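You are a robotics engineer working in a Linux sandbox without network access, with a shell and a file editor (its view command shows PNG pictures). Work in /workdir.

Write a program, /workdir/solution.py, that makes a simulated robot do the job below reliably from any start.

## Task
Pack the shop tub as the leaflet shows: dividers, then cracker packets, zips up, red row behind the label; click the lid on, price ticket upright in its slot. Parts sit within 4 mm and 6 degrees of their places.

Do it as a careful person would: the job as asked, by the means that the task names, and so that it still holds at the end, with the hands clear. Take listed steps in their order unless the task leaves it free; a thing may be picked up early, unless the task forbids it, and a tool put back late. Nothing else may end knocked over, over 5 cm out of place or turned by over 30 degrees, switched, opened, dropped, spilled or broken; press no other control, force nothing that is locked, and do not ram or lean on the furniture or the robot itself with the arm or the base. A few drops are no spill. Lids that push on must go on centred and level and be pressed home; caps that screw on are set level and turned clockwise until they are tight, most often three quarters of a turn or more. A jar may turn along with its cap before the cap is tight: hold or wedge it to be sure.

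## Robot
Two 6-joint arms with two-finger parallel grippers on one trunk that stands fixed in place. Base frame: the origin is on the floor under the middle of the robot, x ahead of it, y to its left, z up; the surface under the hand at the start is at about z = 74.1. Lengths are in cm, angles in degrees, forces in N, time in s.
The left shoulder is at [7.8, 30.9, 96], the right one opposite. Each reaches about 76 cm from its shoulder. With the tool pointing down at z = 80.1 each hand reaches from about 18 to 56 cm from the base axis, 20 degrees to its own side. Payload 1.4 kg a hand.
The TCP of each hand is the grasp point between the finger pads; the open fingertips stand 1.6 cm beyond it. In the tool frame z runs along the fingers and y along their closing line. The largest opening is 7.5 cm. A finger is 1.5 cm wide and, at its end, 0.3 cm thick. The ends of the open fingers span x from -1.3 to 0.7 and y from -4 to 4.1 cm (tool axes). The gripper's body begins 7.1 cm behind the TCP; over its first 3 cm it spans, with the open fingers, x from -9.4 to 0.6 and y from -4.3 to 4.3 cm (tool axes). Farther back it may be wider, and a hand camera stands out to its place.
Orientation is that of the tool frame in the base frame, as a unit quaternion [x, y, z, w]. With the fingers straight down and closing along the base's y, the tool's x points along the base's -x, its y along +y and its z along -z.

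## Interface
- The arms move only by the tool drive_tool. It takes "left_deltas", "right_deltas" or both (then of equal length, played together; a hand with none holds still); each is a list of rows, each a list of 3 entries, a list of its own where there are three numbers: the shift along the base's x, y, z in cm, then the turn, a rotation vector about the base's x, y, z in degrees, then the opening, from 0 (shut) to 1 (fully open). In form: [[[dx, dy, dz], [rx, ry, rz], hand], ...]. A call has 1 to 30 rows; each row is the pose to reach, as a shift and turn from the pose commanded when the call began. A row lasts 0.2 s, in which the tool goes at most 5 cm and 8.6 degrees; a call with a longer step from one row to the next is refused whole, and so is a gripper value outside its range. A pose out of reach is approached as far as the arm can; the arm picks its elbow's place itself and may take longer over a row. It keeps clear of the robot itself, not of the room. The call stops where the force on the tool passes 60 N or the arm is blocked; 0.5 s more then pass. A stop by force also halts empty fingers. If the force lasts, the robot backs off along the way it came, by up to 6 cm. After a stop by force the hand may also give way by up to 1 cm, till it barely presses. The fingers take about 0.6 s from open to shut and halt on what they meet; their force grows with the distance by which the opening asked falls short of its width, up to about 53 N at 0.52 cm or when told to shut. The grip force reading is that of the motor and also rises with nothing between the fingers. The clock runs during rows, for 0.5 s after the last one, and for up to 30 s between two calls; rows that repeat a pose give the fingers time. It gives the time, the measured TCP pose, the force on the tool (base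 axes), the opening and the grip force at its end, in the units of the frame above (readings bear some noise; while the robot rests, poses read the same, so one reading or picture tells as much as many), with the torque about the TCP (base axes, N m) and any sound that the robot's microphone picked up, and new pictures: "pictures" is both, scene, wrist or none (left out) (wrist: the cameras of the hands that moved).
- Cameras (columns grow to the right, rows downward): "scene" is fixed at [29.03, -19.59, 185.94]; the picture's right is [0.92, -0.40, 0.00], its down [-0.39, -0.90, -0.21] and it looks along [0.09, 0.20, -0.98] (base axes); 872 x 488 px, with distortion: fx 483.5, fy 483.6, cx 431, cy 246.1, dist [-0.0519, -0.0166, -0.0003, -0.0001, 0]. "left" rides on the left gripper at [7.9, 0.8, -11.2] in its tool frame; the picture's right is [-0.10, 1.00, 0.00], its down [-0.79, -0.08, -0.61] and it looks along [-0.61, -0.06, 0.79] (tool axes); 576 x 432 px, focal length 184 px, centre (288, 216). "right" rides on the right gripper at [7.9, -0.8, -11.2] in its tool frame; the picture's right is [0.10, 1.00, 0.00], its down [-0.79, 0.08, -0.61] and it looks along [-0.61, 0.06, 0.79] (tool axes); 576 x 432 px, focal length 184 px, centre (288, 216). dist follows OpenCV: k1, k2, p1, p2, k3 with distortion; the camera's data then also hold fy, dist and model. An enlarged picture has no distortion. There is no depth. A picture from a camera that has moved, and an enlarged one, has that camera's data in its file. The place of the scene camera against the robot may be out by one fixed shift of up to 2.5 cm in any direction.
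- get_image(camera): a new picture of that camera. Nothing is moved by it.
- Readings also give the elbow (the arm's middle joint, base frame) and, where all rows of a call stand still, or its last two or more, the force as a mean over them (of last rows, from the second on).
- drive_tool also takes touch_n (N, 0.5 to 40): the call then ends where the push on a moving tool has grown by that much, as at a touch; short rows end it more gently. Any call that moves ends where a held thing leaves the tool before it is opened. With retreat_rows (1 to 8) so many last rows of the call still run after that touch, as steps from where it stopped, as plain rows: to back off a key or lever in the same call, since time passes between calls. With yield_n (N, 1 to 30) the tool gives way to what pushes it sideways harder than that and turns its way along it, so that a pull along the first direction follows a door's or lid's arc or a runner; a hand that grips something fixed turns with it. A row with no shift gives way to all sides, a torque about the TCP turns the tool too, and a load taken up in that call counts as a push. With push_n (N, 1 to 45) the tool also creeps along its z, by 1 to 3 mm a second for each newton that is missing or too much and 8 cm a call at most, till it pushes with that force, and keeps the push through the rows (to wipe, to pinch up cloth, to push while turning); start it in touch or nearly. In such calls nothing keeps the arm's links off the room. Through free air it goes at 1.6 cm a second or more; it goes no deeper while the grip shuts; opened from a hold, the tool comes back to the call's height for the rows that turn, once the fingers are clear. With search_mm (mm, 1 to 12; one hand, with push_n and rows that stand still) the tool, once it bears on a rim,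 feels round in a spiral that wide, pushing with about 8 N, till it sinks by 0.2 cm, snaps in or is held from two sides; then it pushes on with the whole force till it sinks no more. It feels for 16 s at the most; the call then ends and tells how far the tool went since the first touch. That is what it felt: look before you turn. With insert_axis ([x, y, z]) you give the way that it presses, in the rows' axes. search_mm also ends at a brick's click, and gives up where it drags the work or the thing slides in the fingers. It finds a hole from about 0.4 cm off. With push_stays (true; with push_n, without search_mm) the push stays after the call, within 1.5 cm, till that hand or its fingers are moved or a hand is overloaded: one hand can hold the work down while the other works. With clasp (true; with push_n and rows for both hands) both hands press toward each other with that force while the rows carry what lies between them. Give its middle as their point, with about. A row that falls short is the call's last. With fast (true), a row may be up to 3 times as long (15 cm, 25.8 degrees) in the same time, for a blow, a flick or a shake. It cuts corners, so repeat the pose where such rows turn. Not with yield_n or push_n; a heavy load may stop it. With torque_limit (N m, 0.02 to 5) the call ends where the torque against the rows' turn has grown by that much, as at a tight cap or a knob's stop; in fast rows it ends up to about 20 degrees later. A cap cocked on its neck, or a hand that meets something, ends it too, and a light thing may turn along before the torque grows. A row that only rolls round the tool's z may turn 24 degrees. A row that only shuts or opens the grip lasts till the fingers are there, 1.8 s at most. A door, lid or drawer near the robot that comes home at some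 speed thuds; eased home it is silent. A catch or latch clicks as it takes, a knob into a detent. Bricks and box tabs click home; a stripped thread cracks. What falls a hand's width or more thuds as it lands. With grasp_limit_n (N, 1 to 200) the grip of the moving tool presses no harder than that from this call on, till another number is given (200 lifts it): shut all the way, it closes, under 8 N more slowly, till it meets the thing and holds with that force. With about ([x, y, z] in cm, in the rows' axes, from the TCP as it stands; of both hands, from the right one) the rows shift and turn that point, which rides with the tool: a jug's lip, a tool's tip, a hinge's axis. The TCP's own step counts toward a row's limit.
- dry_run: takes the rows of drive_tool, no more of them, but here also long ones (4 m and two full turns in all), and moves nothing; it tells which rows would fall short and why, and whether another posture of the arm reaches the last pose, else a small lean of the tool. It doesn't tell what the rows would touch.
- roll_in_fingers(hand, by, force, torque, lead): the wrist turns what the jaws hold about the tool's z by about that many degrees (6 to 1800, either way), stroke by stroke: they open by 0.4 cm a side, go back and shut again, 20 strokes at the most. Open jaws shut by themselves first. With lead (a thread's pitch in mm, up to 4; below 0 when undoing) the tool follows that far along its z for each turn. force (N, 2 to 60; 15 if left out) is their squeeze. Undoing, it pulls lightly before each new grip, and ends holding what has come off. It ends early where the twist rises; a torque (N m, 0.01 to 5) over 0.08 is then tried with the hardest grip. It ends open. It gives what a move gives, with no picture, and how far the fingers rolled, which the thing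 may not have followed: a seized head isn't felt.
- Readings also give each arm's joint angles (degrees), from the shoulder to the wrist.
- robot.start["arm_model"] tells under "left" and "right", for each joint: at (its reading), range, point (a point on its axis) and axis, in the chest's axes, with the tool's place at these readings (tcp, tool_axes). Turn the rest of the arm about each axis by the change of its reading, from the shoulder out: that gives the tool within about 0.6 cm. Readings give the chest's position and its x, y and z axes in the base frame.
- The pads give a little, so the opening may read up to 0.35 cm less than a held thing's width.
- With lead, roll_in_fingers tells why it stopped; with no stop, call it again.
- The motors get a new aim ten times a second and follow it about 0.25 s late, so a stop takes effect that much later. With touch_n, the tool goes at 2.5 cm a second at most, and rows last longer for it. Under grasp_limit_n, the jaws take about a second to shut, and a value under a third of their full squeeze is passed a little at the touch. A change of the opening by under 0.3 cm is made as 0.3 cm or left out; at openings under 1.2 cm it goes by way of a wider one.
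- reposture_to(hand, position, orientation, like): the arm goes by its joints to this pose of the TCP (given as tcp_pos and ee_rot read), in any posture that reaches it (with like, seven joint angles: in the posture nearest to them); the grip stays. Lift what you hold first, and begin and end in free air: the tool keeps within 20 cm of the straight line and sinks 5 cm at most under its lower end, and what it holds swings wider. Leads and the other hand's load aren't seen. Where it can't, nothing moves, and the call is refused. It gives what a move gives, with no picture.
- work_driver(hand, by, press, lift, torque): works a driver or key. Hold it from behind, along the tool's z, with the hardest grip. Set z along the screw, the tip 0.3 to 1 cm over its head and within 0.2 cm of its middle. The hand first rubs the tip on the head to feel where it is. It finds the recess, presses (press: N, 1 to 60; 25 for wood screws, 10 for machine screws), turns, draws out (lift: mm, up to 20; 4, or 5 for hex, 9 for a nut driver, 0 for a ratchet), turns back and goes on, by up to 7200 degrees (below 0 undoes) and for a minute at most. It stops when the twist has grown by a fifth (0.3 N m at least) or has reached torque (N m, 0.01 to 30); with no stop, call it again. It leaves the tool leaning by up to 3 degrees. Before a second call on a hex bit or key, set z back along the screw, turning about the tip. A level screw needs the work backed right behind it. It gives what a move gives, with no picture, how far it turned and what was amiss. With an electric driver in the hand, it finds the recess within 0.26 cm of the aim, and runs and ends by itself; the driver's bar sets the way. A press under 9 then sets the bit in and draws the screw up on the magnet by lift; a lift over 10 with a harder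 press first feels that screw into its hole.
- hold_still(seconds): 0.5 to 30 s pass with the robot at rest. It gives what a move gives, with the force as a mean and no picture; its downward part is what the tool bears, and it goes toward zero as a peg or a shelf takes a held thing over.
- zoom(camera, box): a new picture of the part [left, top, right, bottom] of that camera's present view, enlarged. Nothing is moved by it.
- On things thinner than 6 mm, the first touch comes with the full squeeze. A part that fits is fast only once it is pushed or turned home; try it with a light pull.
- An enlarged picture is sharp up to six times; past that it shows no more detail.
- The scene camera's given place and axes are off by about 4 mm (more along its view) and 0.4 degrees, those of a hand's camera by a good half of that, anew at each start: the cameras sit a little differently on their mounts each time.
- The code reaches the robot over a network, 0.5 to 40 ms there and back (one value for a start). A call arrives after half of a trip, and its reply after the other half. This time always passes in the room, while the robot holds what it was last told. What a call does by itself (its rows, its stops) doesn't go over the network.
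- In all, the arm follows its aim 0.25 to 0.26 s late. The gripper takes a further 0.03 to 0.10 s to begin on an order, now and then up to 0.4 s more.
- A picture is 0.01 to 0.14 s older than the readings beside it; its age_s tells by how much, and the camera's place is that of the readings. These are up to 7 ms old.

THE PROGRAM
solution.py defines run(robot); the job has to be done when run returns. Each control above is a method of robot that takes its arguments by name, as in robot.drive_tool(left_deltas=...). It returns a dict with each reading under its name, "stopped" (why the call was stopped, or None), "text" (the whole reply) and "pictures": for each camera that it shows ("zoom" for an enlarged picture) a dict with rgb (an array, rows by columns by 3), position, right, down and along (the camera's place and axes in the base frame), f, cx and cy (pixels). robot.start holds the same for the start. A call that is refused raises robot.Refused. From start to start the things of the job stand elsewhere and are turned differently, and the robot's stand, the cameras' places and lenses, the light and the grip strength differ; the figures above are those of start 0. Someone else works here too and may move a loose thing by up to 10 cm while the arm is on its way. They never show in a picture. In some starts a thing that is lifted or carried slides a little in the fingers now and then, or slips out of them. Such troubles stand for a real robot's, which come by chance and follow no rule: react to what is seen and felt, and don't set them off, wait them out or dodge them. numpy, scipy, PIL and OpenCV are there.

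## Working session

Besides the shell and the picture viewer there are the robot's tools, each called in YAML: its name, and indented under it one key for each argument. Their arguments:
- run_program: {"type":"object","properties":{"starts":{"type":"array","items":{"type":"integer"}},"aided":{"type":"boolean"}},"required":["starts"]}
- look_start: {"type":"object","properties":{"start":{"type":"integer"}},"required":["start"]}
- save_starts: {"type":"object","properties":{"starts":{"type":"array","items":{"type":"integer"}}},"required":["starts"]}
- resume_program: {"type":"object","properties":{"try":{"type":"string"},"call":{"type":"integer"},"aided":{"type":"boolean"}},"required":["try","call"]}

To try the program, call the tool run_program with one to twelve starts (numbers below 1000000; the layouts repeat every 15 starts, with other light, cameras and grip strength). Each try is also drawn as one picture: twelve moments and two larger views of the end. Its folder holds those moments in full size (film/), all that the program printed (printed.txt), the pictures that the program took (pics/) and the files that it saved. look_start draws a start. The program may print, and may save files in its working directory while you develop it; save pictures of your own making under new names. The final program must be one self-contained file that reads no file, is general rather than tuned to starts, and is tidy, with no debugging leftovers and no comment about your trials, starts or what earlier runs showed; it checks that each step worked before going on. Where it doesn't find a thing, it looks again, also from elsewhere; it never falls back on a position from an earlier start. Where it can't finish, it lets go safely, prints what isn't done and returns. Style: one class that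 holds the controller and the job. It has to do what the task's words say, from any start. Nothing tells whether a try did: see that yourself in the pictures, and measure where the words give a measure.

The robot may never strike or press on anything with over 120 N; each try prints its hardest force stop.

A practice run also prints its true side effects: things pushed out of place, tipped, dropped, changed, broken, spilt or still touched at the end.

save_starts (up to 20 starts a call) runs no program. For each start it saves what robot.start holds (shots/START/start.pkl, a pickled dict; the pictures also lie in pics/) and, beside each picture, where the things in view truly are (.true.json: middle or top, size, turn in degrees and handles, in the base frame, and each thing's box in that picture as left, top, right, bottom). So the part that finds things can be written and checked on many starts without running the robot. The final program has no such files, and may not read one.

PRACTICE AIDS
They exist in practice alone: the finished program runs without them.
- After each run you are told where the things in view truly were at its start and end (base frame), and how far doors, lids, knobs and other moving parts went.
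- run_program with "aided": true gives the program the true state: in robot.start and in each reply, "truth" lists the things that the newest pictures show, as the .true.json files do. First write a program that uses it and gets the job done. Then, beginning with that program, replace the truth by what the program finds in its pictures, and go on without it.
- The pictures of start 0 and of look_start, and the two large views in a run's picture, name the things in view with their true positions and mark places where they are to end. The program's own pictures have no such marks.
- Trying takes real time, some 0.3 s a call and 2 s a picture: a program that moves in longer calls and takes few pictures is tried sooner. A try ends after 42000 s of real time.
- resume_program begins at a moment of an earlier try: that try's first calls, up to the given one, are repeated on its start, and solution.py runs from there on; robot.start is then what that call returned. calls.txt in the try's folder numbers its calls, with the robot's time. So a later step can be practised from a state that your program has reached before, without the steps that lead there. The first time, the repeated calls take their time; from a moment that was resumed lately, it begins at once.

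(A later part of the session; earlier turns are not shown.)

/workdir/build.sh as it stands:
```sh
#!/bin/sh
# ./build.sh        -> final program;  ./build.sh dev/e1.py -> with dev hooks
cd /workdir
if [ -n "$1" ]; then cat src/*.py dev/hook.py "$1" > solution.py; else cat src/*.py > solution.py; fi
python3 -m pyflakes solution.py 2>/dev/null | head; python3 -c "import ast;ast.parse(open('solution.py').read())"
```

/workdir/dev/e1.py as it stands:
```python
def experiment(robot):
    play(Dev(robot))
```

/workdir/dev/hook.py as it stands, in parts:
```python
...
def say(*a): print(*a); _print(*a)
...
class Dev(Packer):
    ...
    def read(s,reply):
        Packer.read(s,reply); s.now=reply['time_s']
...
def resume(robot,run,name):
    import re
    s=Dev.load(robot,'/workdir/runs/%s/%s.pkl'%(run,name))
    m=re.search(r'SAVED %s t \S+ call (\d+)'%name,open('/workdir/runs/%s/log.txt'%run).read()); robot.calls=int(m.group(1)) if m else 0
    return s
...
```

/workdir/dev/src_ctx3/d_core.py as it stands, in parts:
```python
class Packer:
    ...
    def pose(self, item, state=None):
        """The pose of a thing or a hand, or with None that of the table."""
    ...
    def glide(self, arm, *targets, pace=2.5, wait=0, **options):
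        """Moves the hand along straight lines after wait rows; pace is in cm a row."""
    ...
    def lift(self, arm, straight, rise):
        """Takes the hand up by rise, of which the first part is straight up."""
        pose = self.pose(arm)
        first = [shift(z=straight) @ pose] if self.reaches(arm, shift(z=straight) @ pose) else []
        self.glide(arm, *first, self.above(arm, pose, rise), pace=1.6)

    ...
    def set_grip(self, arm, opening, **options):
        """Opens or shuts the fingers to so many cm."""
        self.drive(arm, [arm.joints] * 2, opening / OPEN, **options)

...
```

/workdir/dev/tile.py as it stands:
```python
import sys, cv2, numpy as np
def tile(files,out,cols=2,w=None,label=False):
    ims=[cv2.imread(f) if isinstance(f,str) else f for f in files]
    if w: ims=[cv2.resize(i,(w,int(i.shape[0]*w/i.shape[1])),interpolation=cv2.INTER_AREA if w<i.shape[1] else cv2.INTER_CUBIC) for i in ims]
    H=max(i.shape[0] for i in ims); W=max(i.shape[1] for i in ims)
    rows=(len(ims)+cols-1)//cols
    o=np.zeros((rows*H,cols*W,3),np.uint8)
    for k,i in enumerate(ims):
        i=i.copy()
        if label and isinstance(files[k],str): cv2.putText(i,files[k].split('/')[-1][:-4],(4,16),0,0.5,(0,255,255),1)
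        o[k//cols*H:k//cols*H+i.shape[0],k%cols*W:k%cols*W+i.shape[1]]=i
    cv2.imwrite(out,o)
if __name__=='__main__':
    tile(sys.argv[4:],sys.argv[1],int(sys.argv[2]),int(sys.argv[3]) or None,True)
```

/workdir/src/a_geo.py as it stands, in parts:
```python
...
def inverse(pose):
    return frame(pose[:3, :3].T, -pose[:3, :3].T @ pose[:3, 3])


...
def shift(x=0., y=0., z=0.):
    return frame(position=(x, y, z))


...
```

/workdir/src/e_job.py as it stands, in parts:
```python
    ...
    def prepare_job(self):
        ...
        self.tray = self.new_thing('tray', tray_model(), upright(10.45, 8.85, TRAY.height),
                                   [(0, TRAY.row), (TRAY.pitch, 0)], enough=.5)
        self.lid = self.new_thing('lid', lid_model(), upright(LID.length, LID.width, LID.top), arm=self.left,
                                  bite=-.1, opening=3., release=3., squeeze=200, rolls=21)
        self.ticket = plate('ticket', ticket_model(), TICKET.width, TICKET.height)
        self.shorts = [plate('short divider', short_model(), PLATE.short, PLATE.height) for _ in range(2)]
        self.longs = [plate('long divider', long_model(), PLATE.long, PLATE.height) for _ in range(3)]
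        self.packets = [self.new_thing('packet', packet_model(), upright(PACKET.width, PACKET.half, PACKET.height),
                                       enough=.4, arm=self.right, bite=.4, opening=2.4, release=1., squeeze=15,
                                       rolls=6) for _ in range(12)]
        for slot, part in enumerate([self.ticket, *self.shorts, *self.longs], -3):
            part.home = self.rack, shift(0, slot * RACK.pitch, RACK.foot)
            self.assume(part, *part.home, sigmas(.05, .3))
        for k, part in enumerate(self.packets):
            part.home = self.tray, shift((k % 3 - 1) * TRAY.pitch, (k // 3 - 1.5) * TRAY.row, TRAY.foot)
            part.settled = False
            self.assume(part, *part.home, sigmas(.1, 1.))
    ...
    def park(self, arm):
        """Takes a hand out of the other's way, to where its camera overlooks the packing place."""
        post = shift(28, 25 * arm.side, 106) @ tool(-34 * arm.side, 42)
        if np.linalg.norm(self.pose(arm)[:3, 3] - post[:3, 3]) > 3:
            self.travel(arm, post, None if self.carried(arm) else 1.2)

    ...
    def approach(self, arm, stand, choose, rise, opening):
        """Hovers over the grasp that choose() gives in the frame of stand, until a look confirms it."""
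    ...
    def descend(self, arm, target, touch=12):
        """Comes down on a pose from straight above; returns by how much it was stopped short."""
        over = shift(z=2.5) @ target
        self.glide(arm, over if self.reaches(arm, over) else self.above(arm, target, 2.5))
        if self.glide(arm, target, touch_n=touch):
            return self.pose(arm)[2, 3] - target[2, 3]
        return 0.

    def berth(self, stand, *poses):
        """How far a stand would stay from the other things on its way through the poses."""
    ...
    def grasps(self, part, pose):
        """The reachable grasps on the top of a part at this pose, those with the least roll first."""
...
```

View /workdir/dev/a.png

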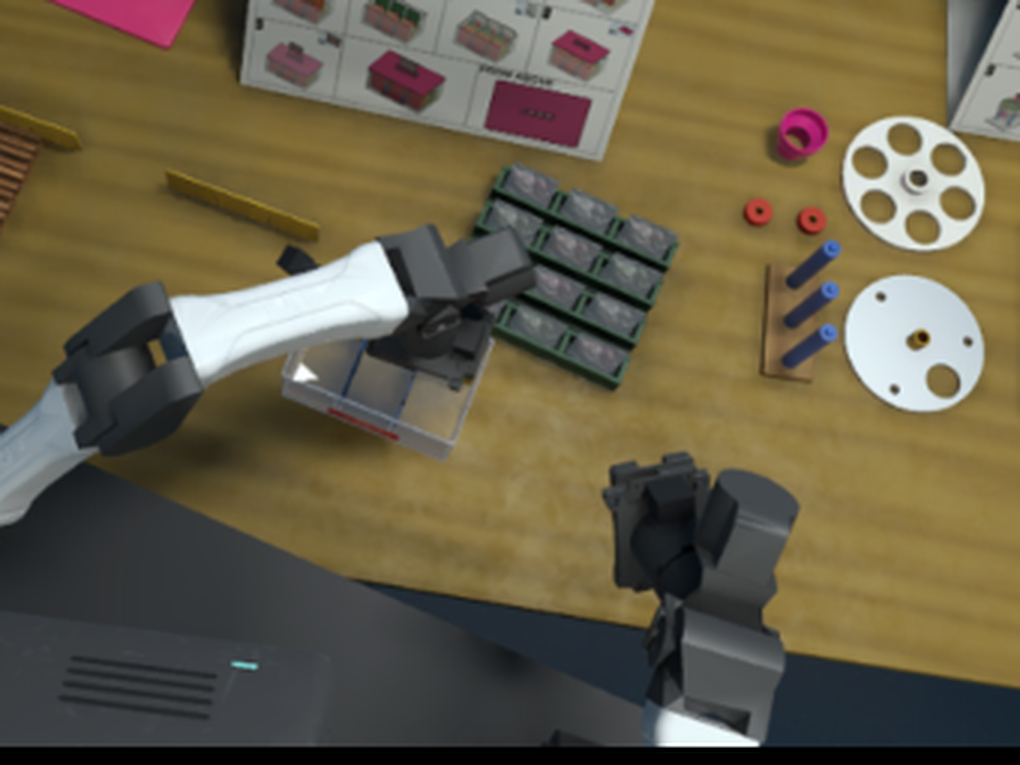

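```bash
cd /workdir && R=runs/023_start4; awk '/=== STEP 16/,/=== STEP 19/' $R/log.txt | grep -v "track tub" | cut -c1-150; grep -E "^t" $R/log.txt | awk '{print}' | grep -E "stopped|thud|crack|crunch" | cut -c1-170 | head
```

```text
=== STEP 16 white packet
t676.4 r [ 41.86 -26.17  88.43] err [ 0.01 -0.03  0.01 -0.22 -0.2   0.24] w 2.4 F [-0.8  0.8 -0.5]   
  v191 r track tray ok sc 0.67 n 292 sur 0.2 d [-0.04 -0.06 -0.04 -0.1   0.04 -0.05] f 510
t678.4 r [ 41.69 -26.18  86.05] err [-0.15  0.02  0.16 -0.13 -0.19 -0.15] w 2.4 F [-0.5  0.   0.4]   
t680.0 r [ 41.94 -26.23  83.31] err [ 0.07 -0.03 -0.07 -0.07 -0.05 -0.32] w 2.4 F [-0.5 -0.6  0.4] {'touch_n': 12}  
t682.4 r [ 41.93 -26.2   83.23] err [-0.01  0.03 -0.08  0.22  0.15  0.06] w 0.12 F [0.3 0.5 0.5] {'grasp_limit_n': 15}  
t684.0 r [ 41.92 -26.17  90.19] err [-0.01  0.03 -0.04 -0.05  0.16  0.08] w 0.12 F [ 0.5  0.  -0.6]   
t692.3 r [41.77 -6.98 93.41] err [ 0.04  0.01  0.11 -0.41  0.27 -0.33] w 0.12 F [ 0.2 -0.1  0.9]   
  v192 l track white packet ok sc 0.46 n 32 sur 0.3 d [-0.05 -0.04  0.15 -0.06  0.04  0.  ] f 510
t693.4 r [41.6  -7.03 93.02] err [-0.12 -0.07 -0.17 -0.22  0.06  0.13] w 0.12 F [ 0.9 -0.2 -1.7] {'touch_n': 8}  
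  v193 l JOLT white packet ok sc 0.59 n 40 sur 0.5 d [ 0.32 -0.13 -0.01 -0.52 -0.74  0.21] f 530
  v194 r track white packet FAIL sc 0.11 n 5 sur 0.1 d [ 0.06  0.02  0.02  0.1  -0.25 -0.03] f 457
   miss [ 0.22  0.01 -0.2  -0.43 -0.56  0.21] own [ 0.41 -0.09  0.14 -0.51 -0.88  0.27]
t694.8 r [41.75 -7.1  93.16] err [ 0.04  0.15  0.    0.56 -0.4   0.14] w 0.12 F [-1.1 -1.4  0.3] {'touch_n': 8}  
  v195 l track white packet ok sc 0.59 n 40 sur 0.1 d [-0.01 -0.04  0.02 -0.11  0.23 -0.01] f 530
  v196 r track white packet FAIL sc 0.15 n 7 sur 0.0 d [ 0.03  0.01  0.01  0.04 -0.08 -0.03] f 457
   miss [ 0.26 -0.13  0.04 -0.58 -0.3   0.17] own [ 0.37 -0.11  0.11 -0.6  -0.57  0.24]
t696.2 r [41.68 -7.21 93.2 ] err [-0.03  0.06  0.01 -0.16  0.28 -0.05] w 0.12 F [-1.6 -0.6  0.4] {'touch_n': 8}  
  v197 l track white packet ok sc 0.56 n 39 sur 0.1 d [-0.02  0.   -0.03 -0.01  0.14  0.04] f 530
  v198 r track white packet FAIL sc 0.16 n 7 sur 0.0 d [-0.02 -0.01 -0.01 -0.03  0.05  0.02] f 457
   miss [0.1  0.11 0.02 0.26 0.22 0.1 ] own [ 0.33 -0.11  0.09 -0.62 -0.4   0.26]
t701.5 r [41.54 -7.32 83.93] err [-0.11 -0.03  0.1  -0.07  0.09  0.08] w 0.12 F [-0.2  0.1  0.5] {'touch_n': 8}  
   miss [-0.12  0.18  0.03  0.18  0.19  0.2 ] own [ 0.33 -0.11  0.09 -0.62 -0.4   0.26]
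t703.3 r [41.81 -7.32 83.11] err [ 0.13 -0.07  0.03  0.05 -0.06  0.09] w 0.12 F [0.4 1.2 6. ] {'touch_n': 8}  
   miss [-0.06 -0.15  0.04 -0.07 -0.07  0.08] own [ 0.33 -0.11  0.09 -0.62 -0.4   0.26]
t704.9 r [41.8  -7.31 83.15] err [-0.02  0.01  0.04  0.    0.    0.  ] w 1.03 F [-0.1 -0.3  0.3]   
t706.6 r [41.97 -7.28 90.79] err [ 0.16  0.02 -0.36 -0.    0.    0.  ] w 1.03 F [-0.4  0.1  0.4]   
   miss [0. 0. 0. 0. 0. 0.] own [0. 0. 0. 0. 0. 0.]
SAVED s16 t 706.6 call 461
=== STEP 17 white packet
t714.4 r [ 48.77 -38.05  88.29] err [ 0.08  0.12 -0.14  0.1   0.04  0.12] w 2.42 F [-1.6  0.6  1.1]   
  v203 r track tray ok sc 0.57 n 185 sur 1.3 d [ 0.15 -0.12 -0.11 -0.19 -0.1  -0.14] f 233
t715.9 r [ 48.76 -38.15  85.99] err [ 0.06 -0.03  0.13  0.26 -0.14 -0.11] w 2.42 F [-0.1  0.4  0.1]   
t717.4 r [ 48.7  -38.17  83.31] err [ 0.01 -0.06 -0.07 -0.    0.42  0.04] w 2.42 F [-1.6 -0.6 -0.4] {'touch_n': 12}  
t719.4 r [ 48.75 -38.17  83.28] err [ 0.05  0.01 -0.03 -0.07 -0.37 -0.12] w 0.31 F [0.1 0.2 0.8] {'grasp_limit_n': 15}  
t720.9 r [ 48.61 -38.2   90.18] err [-0.13 -0.01 -0.09  0.03  0.25 -0.13] w 0.07 F [-0.8  0.  -1. ]   
t729.0 r [41.67 -0.92 93.38] err [ 0.02 -0.    0.07 -0.47  0.52 -0.12] w 0.07 F [2.1 1.1 0.5]   
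  v204 l track white packet ok sc 0.90 n 63 sur 0.7 d [ 0.12  0.13 -0.2   0.33 -0.31 -0.03] f 530
t730.1 r [41.52 -0.95 93.44] err [-0.12 -0.01 -0.01  0.22  0.03  0.22] w 0.07 F [ 0.5  1.7 -0.7] {'touch_n': 8}  
  v205 l track white packet ok sc 0.90 n 63 sur 0.1 d [ 0.02  0.03 -0.02  0.06 -0.09 -0.03] f 553
  v206 r JOLT white packet ok sc 0.62 n 30 sur 0.2 d [-0.3  -0.07  0.05 -0.36  1.37  0.09] f 324
   miss [-0.33  0.01 -0.   -0.26  1.09  0.15] own [-0.2  -0.   -0.1  -0.02  0.87 -0.02]
t732.0 r [41.68 -0.88 93.39] err [ 0.06 -0.04 -0.03 -0.19 -0.18  0.06] w 0.07 F [-0.5 -0.1  0.5] {'touch_n': 8}  
  v207 l track white packet ok sc 0.80 n 56 sur 0.2 d [ 0.12 -0.   -0.13  0.06 -0.64  0.03] f 553
  v208 r track white packet ok sc 0.51 n 25 sur 0.0 d [-0.   -0.    0.   -0.03  0.05  0.04] f 324
   miss [ 0.1  -0.06 -0.12 -0.14 -0.6   0.2 ] own [-0.12  0.01 -0.24  0.07  0.21  0.06]
t737.3 r [41.75 -0.79 84.39] err [ 0.16  0.04  0.17  0.44  0.09 -0.24] w 0.07 F [ 0.   0.3 -0.4] {'touch_n': 8}  
   miss [ 0.08 -0.12  0.16  0.08 -0.34 -0.14] own [-0.11  0.01 -0.24  0.07  0.18  0.06]
t739.5 r [41.55 -0.78 83.41] err [-0.04  0.02 -0.01 -0.08 -0.19  0.07] w 0.07 F [ 0.1 -0.5  0. ] {'touch_n': 8}  
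   miss [ 0.    0.   -0.01 -0.19  0.07  0.07] own [-0.11  0.01 -0.24  0.07  0.18  0.06]
t740.6 r [41.54 -0.8  83.41] err [-0.01 -0.01  0.   -0.01  0.01 -0.08] w 0.94 F [ 0.7 -0.3  0.1]   
t742.4 r [41.51 -0.73 91.29] err [-0.05  0.07 -0.13  0.09 -0.12  0.23] w 0.94 F [-0.7 -1.5 -1. ]   
   miss [0. 0. 0. 0. 0. 0.] own [0. 0. 0. 0. 0. 0.]
SAVED s17 t 742.4 call 485
=== STEP 18 white packet
t750.6 r [ 53.56 -27.22  88.4 ] err [-0.06  0.07  0.    0.02  0.08 -0.3 ] w 2.45 F [-1.7  0.1  1.3]   
  v213 r track tray ok sc 0.64 n 299 sur 1.3 d [-0.09 -0.03  0.08 -0.05  0.08 -0.12] f 324
t752.4 r [ 53.64 -27.44  85.95] err [ 0.04 -0.08  0.04 -0.05 -0.08 -0.17] w 2.45 F [-0.4 -0.2  0.3]   
t754.0 r [ 53.68 -27.34  83.46] err [ 0.04  0.02  0.06 -0.05  0.01 -0.19] w 2.45 F [-0.9  0.4  1.2] {'touch_n': 12}  
t756.1 r [ 53.71 -27.37  83.39] err [ 0.03 -0.03 -0.07 -0.11 -0.31  0.3 ] w 0.07 F [ 1.  -1.2  5.2] {'grasp_limit_n': 15}  
t757.6 r [ 53.66 -27.37  90.3 ] err [-0.05 -0.01 -0.1   0.06  0.1  -0.01] w 0.07 F [ 2.4 -0.2 -0.2]   
t765.6 r [41.27  5.15 93.12] err [-0.24 -0.06 -0.21 -0.42  0.34  0.2 ] w 0.07 F [-0.8 -0.9 -1.7]   
  v214 l track white packet ok sc 0.81 n 57 sur 0.2 d [ 0.06  0.09 -0.08  0.25 -0.16  0.03] f 577
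t766.9 r [41.61  5.25 93.44] err [ 0.08  0.07  0.07  0.24 -0.21  0.15] w 0.07 F [2.1 1.4 1.1] {'touch_n': 8}  
  v215 l JOLT white packet ok sc 0.90 n 63 sur 0.0 d [ 0.17  0.   -0.02 -0.05 -0.75 -0.02] f 577
  v216 r JOLT white packet ok sc 0.87 n 45 sur 0.4 d [-0.59 -0.03  0.12 -0.12  2.64 -0.13] f 324
   miss [-0.3  -0.13  0.17 -0.41  1.66 -0.07] own [-0.27 -0.04  0.13 -0.18  1.54 -0.08]
t768.7 r [41.54  5.24 93.16] err [-0.   -0.03 -0.09 -0.22  0.04 -0.35] w 0.07 F [1.5 2.3 0.4] {'touch_n': 8}  
  v217 l track white packet ok sc 0.77 n 54 sur 1.3 d [ 0.17  0.09 -0.35  0.3  -0.03  0.32] f 577
  v218 r track white packet ok sc 0.85 n 42 sur 0.0 d [ 0.01  0.    0.01 -0.   -0.07  0.04] f 324
   miss [ 0.16  0.05 -0.38  0.23 -0.07  0.1 ] own [-0.14  0.   -0.13  0.05  1.32  0.23]
t773.6 r [41.56  5.09 84.46] err [ 0.03 -0.05  0.28  0.21  0.09 -0.  ] w 0.07 F [-0.9 -0.7  0. ] {'touch_n': 8}  
   miss [ 0.   -0.06  0.38  0.02 -0.29  0.01] own [-0.14  0.   -0.13  0.05  1.32  0.23]
t775.5 r [41.53  5.22 83.38] err [ 0.05  0.08  0.07  0.29 -0.02  0.17] w 0.07 F [0.6 0.1 2. ] {'touch_n': 8}  
   miss [ 0.12 -0.06  0.07 -0.03 -0.29  0.16] own [-0.14  0.   -0.13  0.05  1.32  0.23]
t776.4 r [41.56  5.24 83.33] err [ 0.02  0.02 -0.05 -0.22 -0.26  0.03] w 0.94 F [1.5 0.4 0. ]   
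t778.1 r [41.5   5.15 91.26] err [-0.07 -0.08 -0.07 -0.    0.    0.  ] w 0.94 F [-1.2 -1.2 -0.1]   
   miss [0. 0. 0. 0. 0. 0.] own [0. 0. 0. 0. 0. 0.]
SAVED s18 t 778.1 call 509
=== STEP 19 tray back in its place
t623.6 r [38.73 -1.23 88.61] err [ 0.08 -0.2   4.41 -0.5  -0.11 -0.08] w 0.05 F [-0.6  0.  -0.1] {'touch_n': 8} stopped in row 3 (right hand): the force on the tool chang
t634.6 r [38.74 -1.01 83.43] err [ 0.08  0.04  0.12 -0.    0.08 -0.17] w 0.05 F [-0.5  0.9  1.4] {'touch_n': 8} stopped in row 3 (right hand): the force on the tool chang
t823.3 l [70.66 33.68 76.56] err [ 0.82 -0.04  1.01  0.42 -2.87 -0.06] w 0.0 F [ 2.1 -0.1  0.4] {'touch_n': 5} stopped in row 2 (left hand): the force on the tool changed
t837.4 l [62.75 33.16 76.71] err [ 0.07 -0.03  0.96 -0.02  0.16  0.07] w 0.0 F [2.5 0.2 1.2] {'touch_n': 5} stopped in row 1 (left hand): the force on the tool changed by
```

```bash
cd /workdir && R=runs/023_start4; grep SAVED $R/log.txt | tr '\n' ';'; echo; awk '/=== STEP 14/,/=== STEP 15/' $R/log.txt | grep -v "track tub" | cut -c1-150;  grep -E "^t" $R/log.txt | awk '{print $NF}' | grep -E "^[a-z]" | sort | uniq -c; grep -h "grasp_limit_n': 15" runs/023_start[45]/log.txt | sed -E 's/.* w ([0-9.]+) F (\[[^]]*\]).*/\1 \2/' | tr '\n' ';'; cat > dev/e0.py <<'E'
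def experiment(robot):
    pass
E
./build.sh dev/e0.py
```

```text
SAVED s00 t 111.3 call 60;SAVED s01 t 127.4 call 70;SAVED s02 t 167.2 call 94;SAVED s03 t 206.4 call 118;SAVED s04 t 244.5 call 144;SAVED s05 t 284.6 call 175;SAVED s06 t 315.7 call 197;SAVED s07 t 356.5 call 222;SAVED s08 t 393.4 call 246;SAVED s09 t 432.6 call 273;SAVED s10 t 466.1 call 294;SAVED s11 t 502.4 call 318;SAVED s12 t 559.4 call 355;SAVED s13 t 593.2 call 376;SAVED s14 t 637.2 call 410;SAVED s15 t 669.2 call 434;SAVED s16 t 706.6 call 461;SAVED s17 t 742.4 call 485;SAVED s18 t 778.1 call 509;SAVED s19 t 797.6 call 519;SAVED s20 t 877.5 call 566;SAVED s21 t 903.8 call 591;SAVED s22 t 903.8 call 591;SAVED s23 t 909.8 call 593;SAVED s24 t 909.8 call 593;
=== STEP 14 green packet
t601.4 r [ 46.06 -23.67  88.25] err [ 0.03  0.05 -0.08 -0.21  0.45 -0.13] w 2.45 F [-0.5  0.1  0.7]   
  v166 r track tray ok sc 0.66 n 260 sur 1.3 d [-0.03 -0.12 -0.08 -0.18  0.01 -0.26] f 491
t603.4 r [ 45.91 -23.84  85.98] err [-0.08 -0.04  0.11  0.13 -0.1  -0.09] w 2.45 F [-1.1 -0.4  0.4]   
t604.9 r [ 46.11 -23.68  83.38] err [ 0.08  0.11  0.01 -0.02 -0.19 -0.01] w 2.45 F [-0.3 -0.7  0.8] {'touch_n': 12}  
t607.0 r [ 46.21 -23.72  83.46] err [ 0.1  -0.04  0.08  0.11 -0.06 -0.08] w 0.05 F [-0.5 -0.4  4.6] {'grasp_limit_n': 15}  
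t608.5 r [ 46.01 -23.87  90.01] err [-0.2  -0.15 -0.44 -0.06  0.3  -0.14] w 0.05 F [ 0.7 -0.1  0.1]   
t617.7 r [38.69 -0.95 93.33] err [-0.02 -0.01  0.02 -0.01 -0.07  0.17] w 0.05 F [1.2 0.7 0.2]   
  v167 l track green packet ok sc 0.86 n 60 sur 0.9 d [ 0.29  0.   -0.18  0.02 -0.85  0.16] f 553
t618.8 r [38.81 -0.88 93.61] err [ 0.09  0.17  0.16  0.34 -0.28 -0.16] w 0.05 F [-0.3 -2.   0.3] {'touch_n': 8}  
  v168 l track green packet ok sc 0.87 n 60 sur 0.2 d [ 0.02 -0.03  0.04 -0.08 -0.13  0.06] f 553
  v169 r track green packet ok sc 0.65 n 31 sur 0.0 d [-0.01 -0.   -0.    0.    0.01 -0.02] f 324
   miss [ 0.19 -0.2   0.17 -0.34 -0.49 -0.21] own [ 0.3  -0.   -0.15  0.   -1.07  0.13]
t620.1 r [38.68 -1.07 93.39] err [-0.04  0.   -0.07  0.09  0.34  0.29] w 0.05 F [-1.7 -1.3 -0.2] {'touch_n': 8}  
  v170 l track green packet ok sc 0.90 n 62 sur 0.1 d [ 0.01 -0.01  0.02 -0.01 -0.07  0.03] f 577
  v171 r track green packet ok sc 0.54 n 26 sur 0.0 d [-0.   -0.   -0.    0.   -0.01  0.  ] f 324
   miss [-0.01  0.06 -0.07  0.35 -0.17  0.22] own [ 0.3  -0.   -0.15  0.03 -1.17  0.2 ]
t623.6 r [38.73 -1.23 88.61] err [ 0.08 -0.2   4.41 -0.5  -0.11 -0.08] w 0.05 F [-0.6  0.  -0.1] {'touch_n': 8} stopped in row 3 (right hand): the for
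   miss [-0.22  0.01  4.44  0.01  0.46  0.09] own [ 0.3  -0.   -0.15  0.03 -1.18  0.19]
t624.7 r [38.74 -1.03 93.32] err [ 0.03  0.02 -0.16  0.2  -0.02  0.24] w 0.05 F [-1.2  0.1  0. ]   
t626.5 r [38.57 -1.05 93.55] err [-0.14  0.    0.08  0.06  0.17 -0.06] w 0.05 F [ 0.7  1.  -0.2]   
  v174 l track green packet ok sc 0.82 n 57 sur 0.0 d [ 0.02  0.   -0.01  0.02 -0.01  0.04] f 553
t627.6 r [38.69 -1.05 93.59] err [-0.02  0.01  0.12  0.23  0.04 -0.21] w 0.05 F [-0.4 -0.7 -0.2] {'touch_n': 8}  
  v175 l track green packet ok sc 0.85 n 59 sur 0.0 d [ 0.01  0.    0.    0.01 -0.05  0.05] f 553
  v176 r JOLT green packet ok sc 0.71 n 34 sur 0.1 d [ 0.07 -0.02  0.03 -0.08 -0.35 -0.1 ] f 324
   miss [ 0.13  0.01  0.15 -0.02 -0.63 -0.25] own [ 0.38 -0.02 -0.11 -0.01 -1.58  0.15]
t632.9 r [38.59 -0.99 84.33] err [-0.08  0.08  0.22 -0.03  0.1   0.18] w 0.05 F [-0.7  0.1 -0.1] {'touch_n': 8}  
   miss [-0.02  0.07  0.21  0.14  0.08 -0.  ] own [ 0.38 -0.02 -0.11 -0.01 -1.58  0.15]
t634.6 r [38.74 -1.01 83.43] err [ 0.08  0.04  0.12 -0.    0.08 -0.17] w 0.05 F [-0.5  0.9  1.4] {'touch_n': 8} stopped in row 3 (right hand): the for
   miss [ 0.06 -0.07  0.14  0.07 -0.02 -0.16] own [ 0.38 -0.02 -0.11 -0.01 -1.58  0.15]
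t635.5 r [38.73 -1.02 83.41] err [-0.01 -0.01 -0.02 -0.08  0.08  0.01] w 1.06 F [-0.7 -0.3  0.7]   
t637.2 r [38.83 -0.96 91.13] err [ 0.11  0.03 -0.29 -0.    0.    0.  ] w 1.06 F [ 0.2  1.1 -0.3]   
   miss [0. 0. 0. 0. 0. 0.] own [0. 0. 0. 0. 0. 0.]
SAVED s14 t 637.2 call 410
=== STEP 15 green packet
      2 as
     21 snap
      2 w
0.1 [-0.5  0.   5.1];0.34 [ 0.7 -0.3  4.7];0.34 [ 0.   0.3 -0.4];0.34 [-0.1  0.3  0.6];0.07 [-1.4 -0.4  3.5];0.07 [-0.6  0.7  0. ];0.14 [0.9 0.9 4.4];0.05 [-0.5 -0.4  4.6];0.12 [ 0.8 -0.3  0.9];0.12 [0.3 0.5 0.5];0.31 [0.1 0.2 0.8];0.07 [ 1.  -1.2  5.2];0.06 [-0.1 -0.2  6.1];0.06 [-0.1 -0.6  1.2];0.15 [ 0.  -0.1  1.8];0.06 [-2.5 -1.8  9.3];0.12 [ 0.5 -0.4  3.2];0.06 [0.1 0.1 7. ];0.06 [ 0.2  0.2 -0.1];0.06 [-0.4  0.2  0. ];0.09 [-0.1 -0.8  4.6];0.12 [ 0.5 -0.3  3. ];0.06 [-0.5  0.6  4.3];0.06 [-0.7  0.2  0.9];
```

resume_program:
  try: "023_start4"
  call: 461

```text
start 4: the program ran to its end; ended at 707 s after 0 calls; force stops 0; side effects: shop bag white broken; picture: runs/024_start4/film.png
truly, at the start (base frame, cm): shop tub middle [53.6, -2.4, 78.6], turned -71.0 degrees; red cracker packet middle [53.7, -30.5, 78.6], turned -60.0 degrees; red cracker packet middle [58.5, -19.9, 78.6], turned -60.0 degrees; red cracker packet middle [53.0, -38.7, 78.6], turned -60.0 degrees; orange cracker packet middle [46.3, -27.1, 78.6], turned -60.0 degrees; orange cracker packet middle [65.3, -31.5, 78.6], turned -60.0 degrees; orange cracker packet middle [57.8, -28.1, 78.6], turned -60.0 degrees; green cracker packet middle [54.5, -22.3, 78.6], turned -60.0 degrees; green cracker packet middle [49.7, -32.9, 78.6], turned -60.0 degrees; green cracker packet middle [61.2, -33.9, 78.6], turned -60.0 degrees;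 white cracker packet middle [61.9, -25.7, 78.6], turned -60.0 degrees; white cracker packet middle [50.4, -24.7, 78.6], turned -60.0 degrees; white cracker packet middle [57.1, -36.3, 78.6], turned -60.0 degrees; short divider middle [42.9, 23.7, 77.1], turned -74.0 degrees; short divider middle [45.3, 24.4, 77.1], turned -74.0 degrees; long divider middle [47.6, 25.1, 77.1], turned -74.0 degrees
truly, at the end (base frame, cm): shop tub middle [37.7, -0.4, 78.6], turned -89.0 degrees; red cracker packet middle [33.6, -0.5, 78.4], turned 92.0 degrees; red cracker packet middle [33.3, 5.6, 78.4], turned 92.0 degrees; red cracker packet middle [33.6, -6.7, 78.4], turned 91.0 degrees; orange cracker packet middle [36.5, -6.4, 78.4], turned 91.0 degrees; orange cracker packet middle [36.3, 5.4, 78.4], turned 92.0 degrees; orange cracker packet middle [36.3, -0.5, 78.4], turned 91.0 degrees; green cracker packet middle [39.1, -0.5, 78.4], turned 91.0 degrees; green cracker packet middle [39.2, -6.3, 78.4], turned 91.0 degrees; green cracker packet middle [39.1, 5.3, 78.4], turned 91.0 degrees; white cracker packet middle [42.0, -6.5, 78.4], turned 91.0 degrees; white cracker packet middle [49.2, -36.6, 78.6], turned -60.0 degrees; short divider middle [37.8, -3.4, 76.9], turned 1.0 degrees; short divider middle [37.7, 2.5, 76.9], turned 1.0 degrees; long divider middle [40.5, -0.4, 76.9], turned -89.0 degrees; long divider middle [37.7, -0.4, 76.9], turned -89.0 degrees
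real 0 s
```

```bash
cd /workdir && R=runs/023_start4; awk '/=== STEP 12/,/=== STEP 13/' $R/log.txt | cut -c1-160 | head -24; sed -n 435,461p $R/calls.txt | tr '\n' ';'
```

```text
=== STEP 12 orange packet
t512.5 r [ 43.85 -27.91  85.95] err [ 0.   -0.08 -0.03 -0.22  0.02  0.09] w 1.85 F [-0.6 -0.5  1. ]   
  v144 r track tray ok sc 0.75 n 223 sur 1.1 d [-0.17 -0.13 -0.16 -0.3   0.13  0.24] f 510
t514.4 r [ 43.79 -27.82  79.67] err [ 0.05  0.01  0.03  0.15  0.01 -0.29] w 1.85 F [-0.5 -0.1  1.1]   
t515.9 r [ 43.79 -27.86  77.12] err [-0.04 -0.04 -0.08 -0.2  -0.11 -0.22] w 1.85 F [ 0.2  0.2 -1.2] {'touch_n': 12}  
t517.8 r [ 43.82 -27.89  77.09] err [ 0.03 -0.03 -0.03 -0.02  0.03  0.25] w 0.43 F [ 1.6  0.4 -0.1] {'grasp_limit_n': 30}  
t520.3 r [ 35.72 -28.    77.12] err [-0.12 -0.17 -0.08 -0.16  0.11  0.08] w 0.43 F [ 0.9 -0.1 -2. ]   
t521.4 r [ 35.84 -28.    77.24] err [ 0.12 -0.    0.12  0.04 -0.16  0.02] w 1.82 F [ 0.  -1.3 -0.9]   
t523.2 r [ 35.8  -27.95  86.24] err [-0.03  0.04  0.01  0.19 -0.01 -0.4 ] w 1.82 F [ 0.3 -0.9 -0.2]   
  v145 r track tray ok sc 0.75 n 230 sur 0.6 d [-0.31 -0.11 -0.1  -0.25  0.15  0.35] f 510
t529.6 r [ 57.03 -33.13  88.45] err [ 0.04 -0.01  0.08 -0.08 -0.09  0.23] w 2.42 F [2.3 0.7 0.3]   
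  v146 r track tray ok sc 0.55 n 121 sur 3.8 d [ 0.37 -0.31  0.02 -0.21 -0.2  -0.22] f 255
t531.2 r [ 56.82 -33.43  85.6 ] err [-0.2  -0.1  -0.33  0.24  0.79 -0.04] w 2.42 F [-1.3  0.1 -0.5]   
t532.6 r [ 57.02 -33.31  83.57] err [-0.02 -0.01  0.15  0.11  0.08  0.12] w 2.42 F [ 1.9 -0.1  0.1] {'touch_n': 12}  
t534.7 r [ 57.14 -33.3   83.71] err [ 0.12  0.01  0.14 -0.18 -0.31 -0.04] w 0.07 F [-0.6  0.7  0. ] {'grasp_limit_n': 15}  
t536.2 r [ 57.02 -33.16  90.41] err [-0.12  0.17 -0.31 -0.12  0.67  0.07] w 0.07 F [ 1.  -0.5 -0.4]   
t544.3 r [35.75  5.2  93.35] err [ 0.02  0.12  0.   -0.49  0.38 -0.07] w 0.07 F [-0.7 -0.4 -0.5]   
  v147 l track tub ok sc 0.96 n 171 sur 0.0 d [ 0.  0. -0. -0. -0. -0.] f 577
  v147 l track orange packet ok sc 0.86 n 60 sur 1.2 d [ 0.17  0.14 -0.28  0.28 -0.18  0.06] f 577
t545.6 r [35.71  5.03 93.51] err [-0.01  0.02 -0.03  0.22 -0.34  0.21] w 0.07 F [ 1.8  2.1 -0.2] {'touch_n': 8}  
  v148 l track tub ok sc 0.95 n 170 sur 0.0 d [ 0.  0. -0. -0. -0. -0.] f 603
  v148 l track orange packet ok sc 0.82 n 57 sur 0.7 d [-0.06  0.1  -0.09  0.17  0.22 -0.04] f 603
  v149 r track tub ok sc 0.83 n 80 sur 1.5 d [-0.   -0.18  0.02 -0.15 -0.03 -0.03] f 324
  v149 r JOLT orange packet ok sc 0.62 n 31 sur 0.2 d [-0.2  -0.07  0.11 -0.33  1.26  0.05] f 324
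435 673.6 s drive_tool;436 676.4 s drive_tool;437 676.4 s zoom;438 678.4 s drive_tool;439 680.0 s drive_tool;440 682.4 s drive_tool;441 684.0 s drive_tool;442 688.2 s drive_tool;443 692.3 s drive_tool;444 692.3 s zoom;445 693.4 s drive_tool;446 693.4 s zoom;447 693.8 s zoom;448 694.8 s drive_tool;449 694.8 s zoom;450 695.1 s zoom;451 696.2 s drive_tool;452 696.2 s zoom;453 696.6 s zoom;454 701.5 s drive_tool;455 701.6 s zoom;456 702.1 s zoom;457 703.3 s drive_tool;458 704.9 s drive_tool;459 706.6 s drive_tool;460 706.6 s zoom;461 707.2 s zoom;
```

resume_program:
  try: "023_start4"
  call: 434

```text
start 4: the program ran to its end; ended at 669 s after 0 calls; force stops 0; side effects: none; picture: runs/025_start4/film.png
truly, at the start (base frame, cm): shop tub middle [53.6, -2.4, 78.6], turned -71.0 degrees; red cracker packet middle [53.7, -30.5, 78.6], turned -60.0 degrees; red cracker packet middle [58.5, -19.9, 78.6], turned -60.0 degrees; red cracker packet middle [53.0, -38.7, 78.6], turned -60.0 degrees; orange cracker packet middle [46.3, -27.1, 78.6], turned -60.0 degrees; orange cracker packet middle [65.3, -31.5, 78.6], turned -60.0 degrees; orange cracker packet middle [57.8, -28.1, 78.6], turned -60.0 degrees; green cracker packet middle [54.5, -22.3, 78.6], turned -60.0 degrees; green cracker packet middle [49.7, -32.9, 78.6], turned -60.0 degrees; green cracker packet middle [61.2, -33.9, 78.6], turned -60.0 degrees; white cracker packet middle [61.9, -25.7, 78.6], turned -60.0 degrees; white cracker packet middle [50.4, -24.7, 78.6], turned -60.0 degrees; white cracker packet middle [57.1, -36.3, 78.6], turned -60.0 degrees; short divider middle [42.9, 23.7, 77.1], turned -74.0 degrees; short divider middle [45.3, 24.4, 77.1], turned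 -74.0 degrees; long divider middle [47.6, 25.1, 77.1], turned -74.0 degrees
truly, at the end (base frame, cm): shop tub middle [37.7, -0.4, 78.6], turned -89.0 degrees; red cracker packet middle [33.5, -0.5, 78.4], turned 92.0 degrees; red cracker packet middle [33.3, 5.6, 78.4], turned 92.0 degrees; red cracker packet middle [33.6, -6.7, 78.4], turned 91.0 degrees; orange cracker packet middle [36.5, -6.4, 78.4], turned 91.0 degrees; orange cracker packet middle [36.3, 5.5, 78.4], turned 92.0 degrees; orange cracker packet middle [36.2, -0.5, 78.4], turned 91.0 degrees; green cracker packet middle [39.1, -0.5, 78.4], turned 91.0 degrees; green cracker packet middle [39.2, -6.3, 78.4], turned 91.0 degrees; green cracker packet middle [39.1, 5.3, 78.4], turned 91.0 degrees; white cracker packet middle [54.0, -26.0, 78.6], turned -60.0 degrees; white cracker packet middle [42.4, -25.0, 78.6], turned -60.0 degrees; white cracker packet middle [49.2, -36.6, 78.6], turned -60.0 degrees; short divider middle [37.8, -3.4, 76.9], turned 1.0 degrees; short divider middle [37.7, 2.6, 76.9], turned 1.0 degrees; long divider middle [40.5, -0.4, 76.9], turned -89.0 degrees
real 0 s
```

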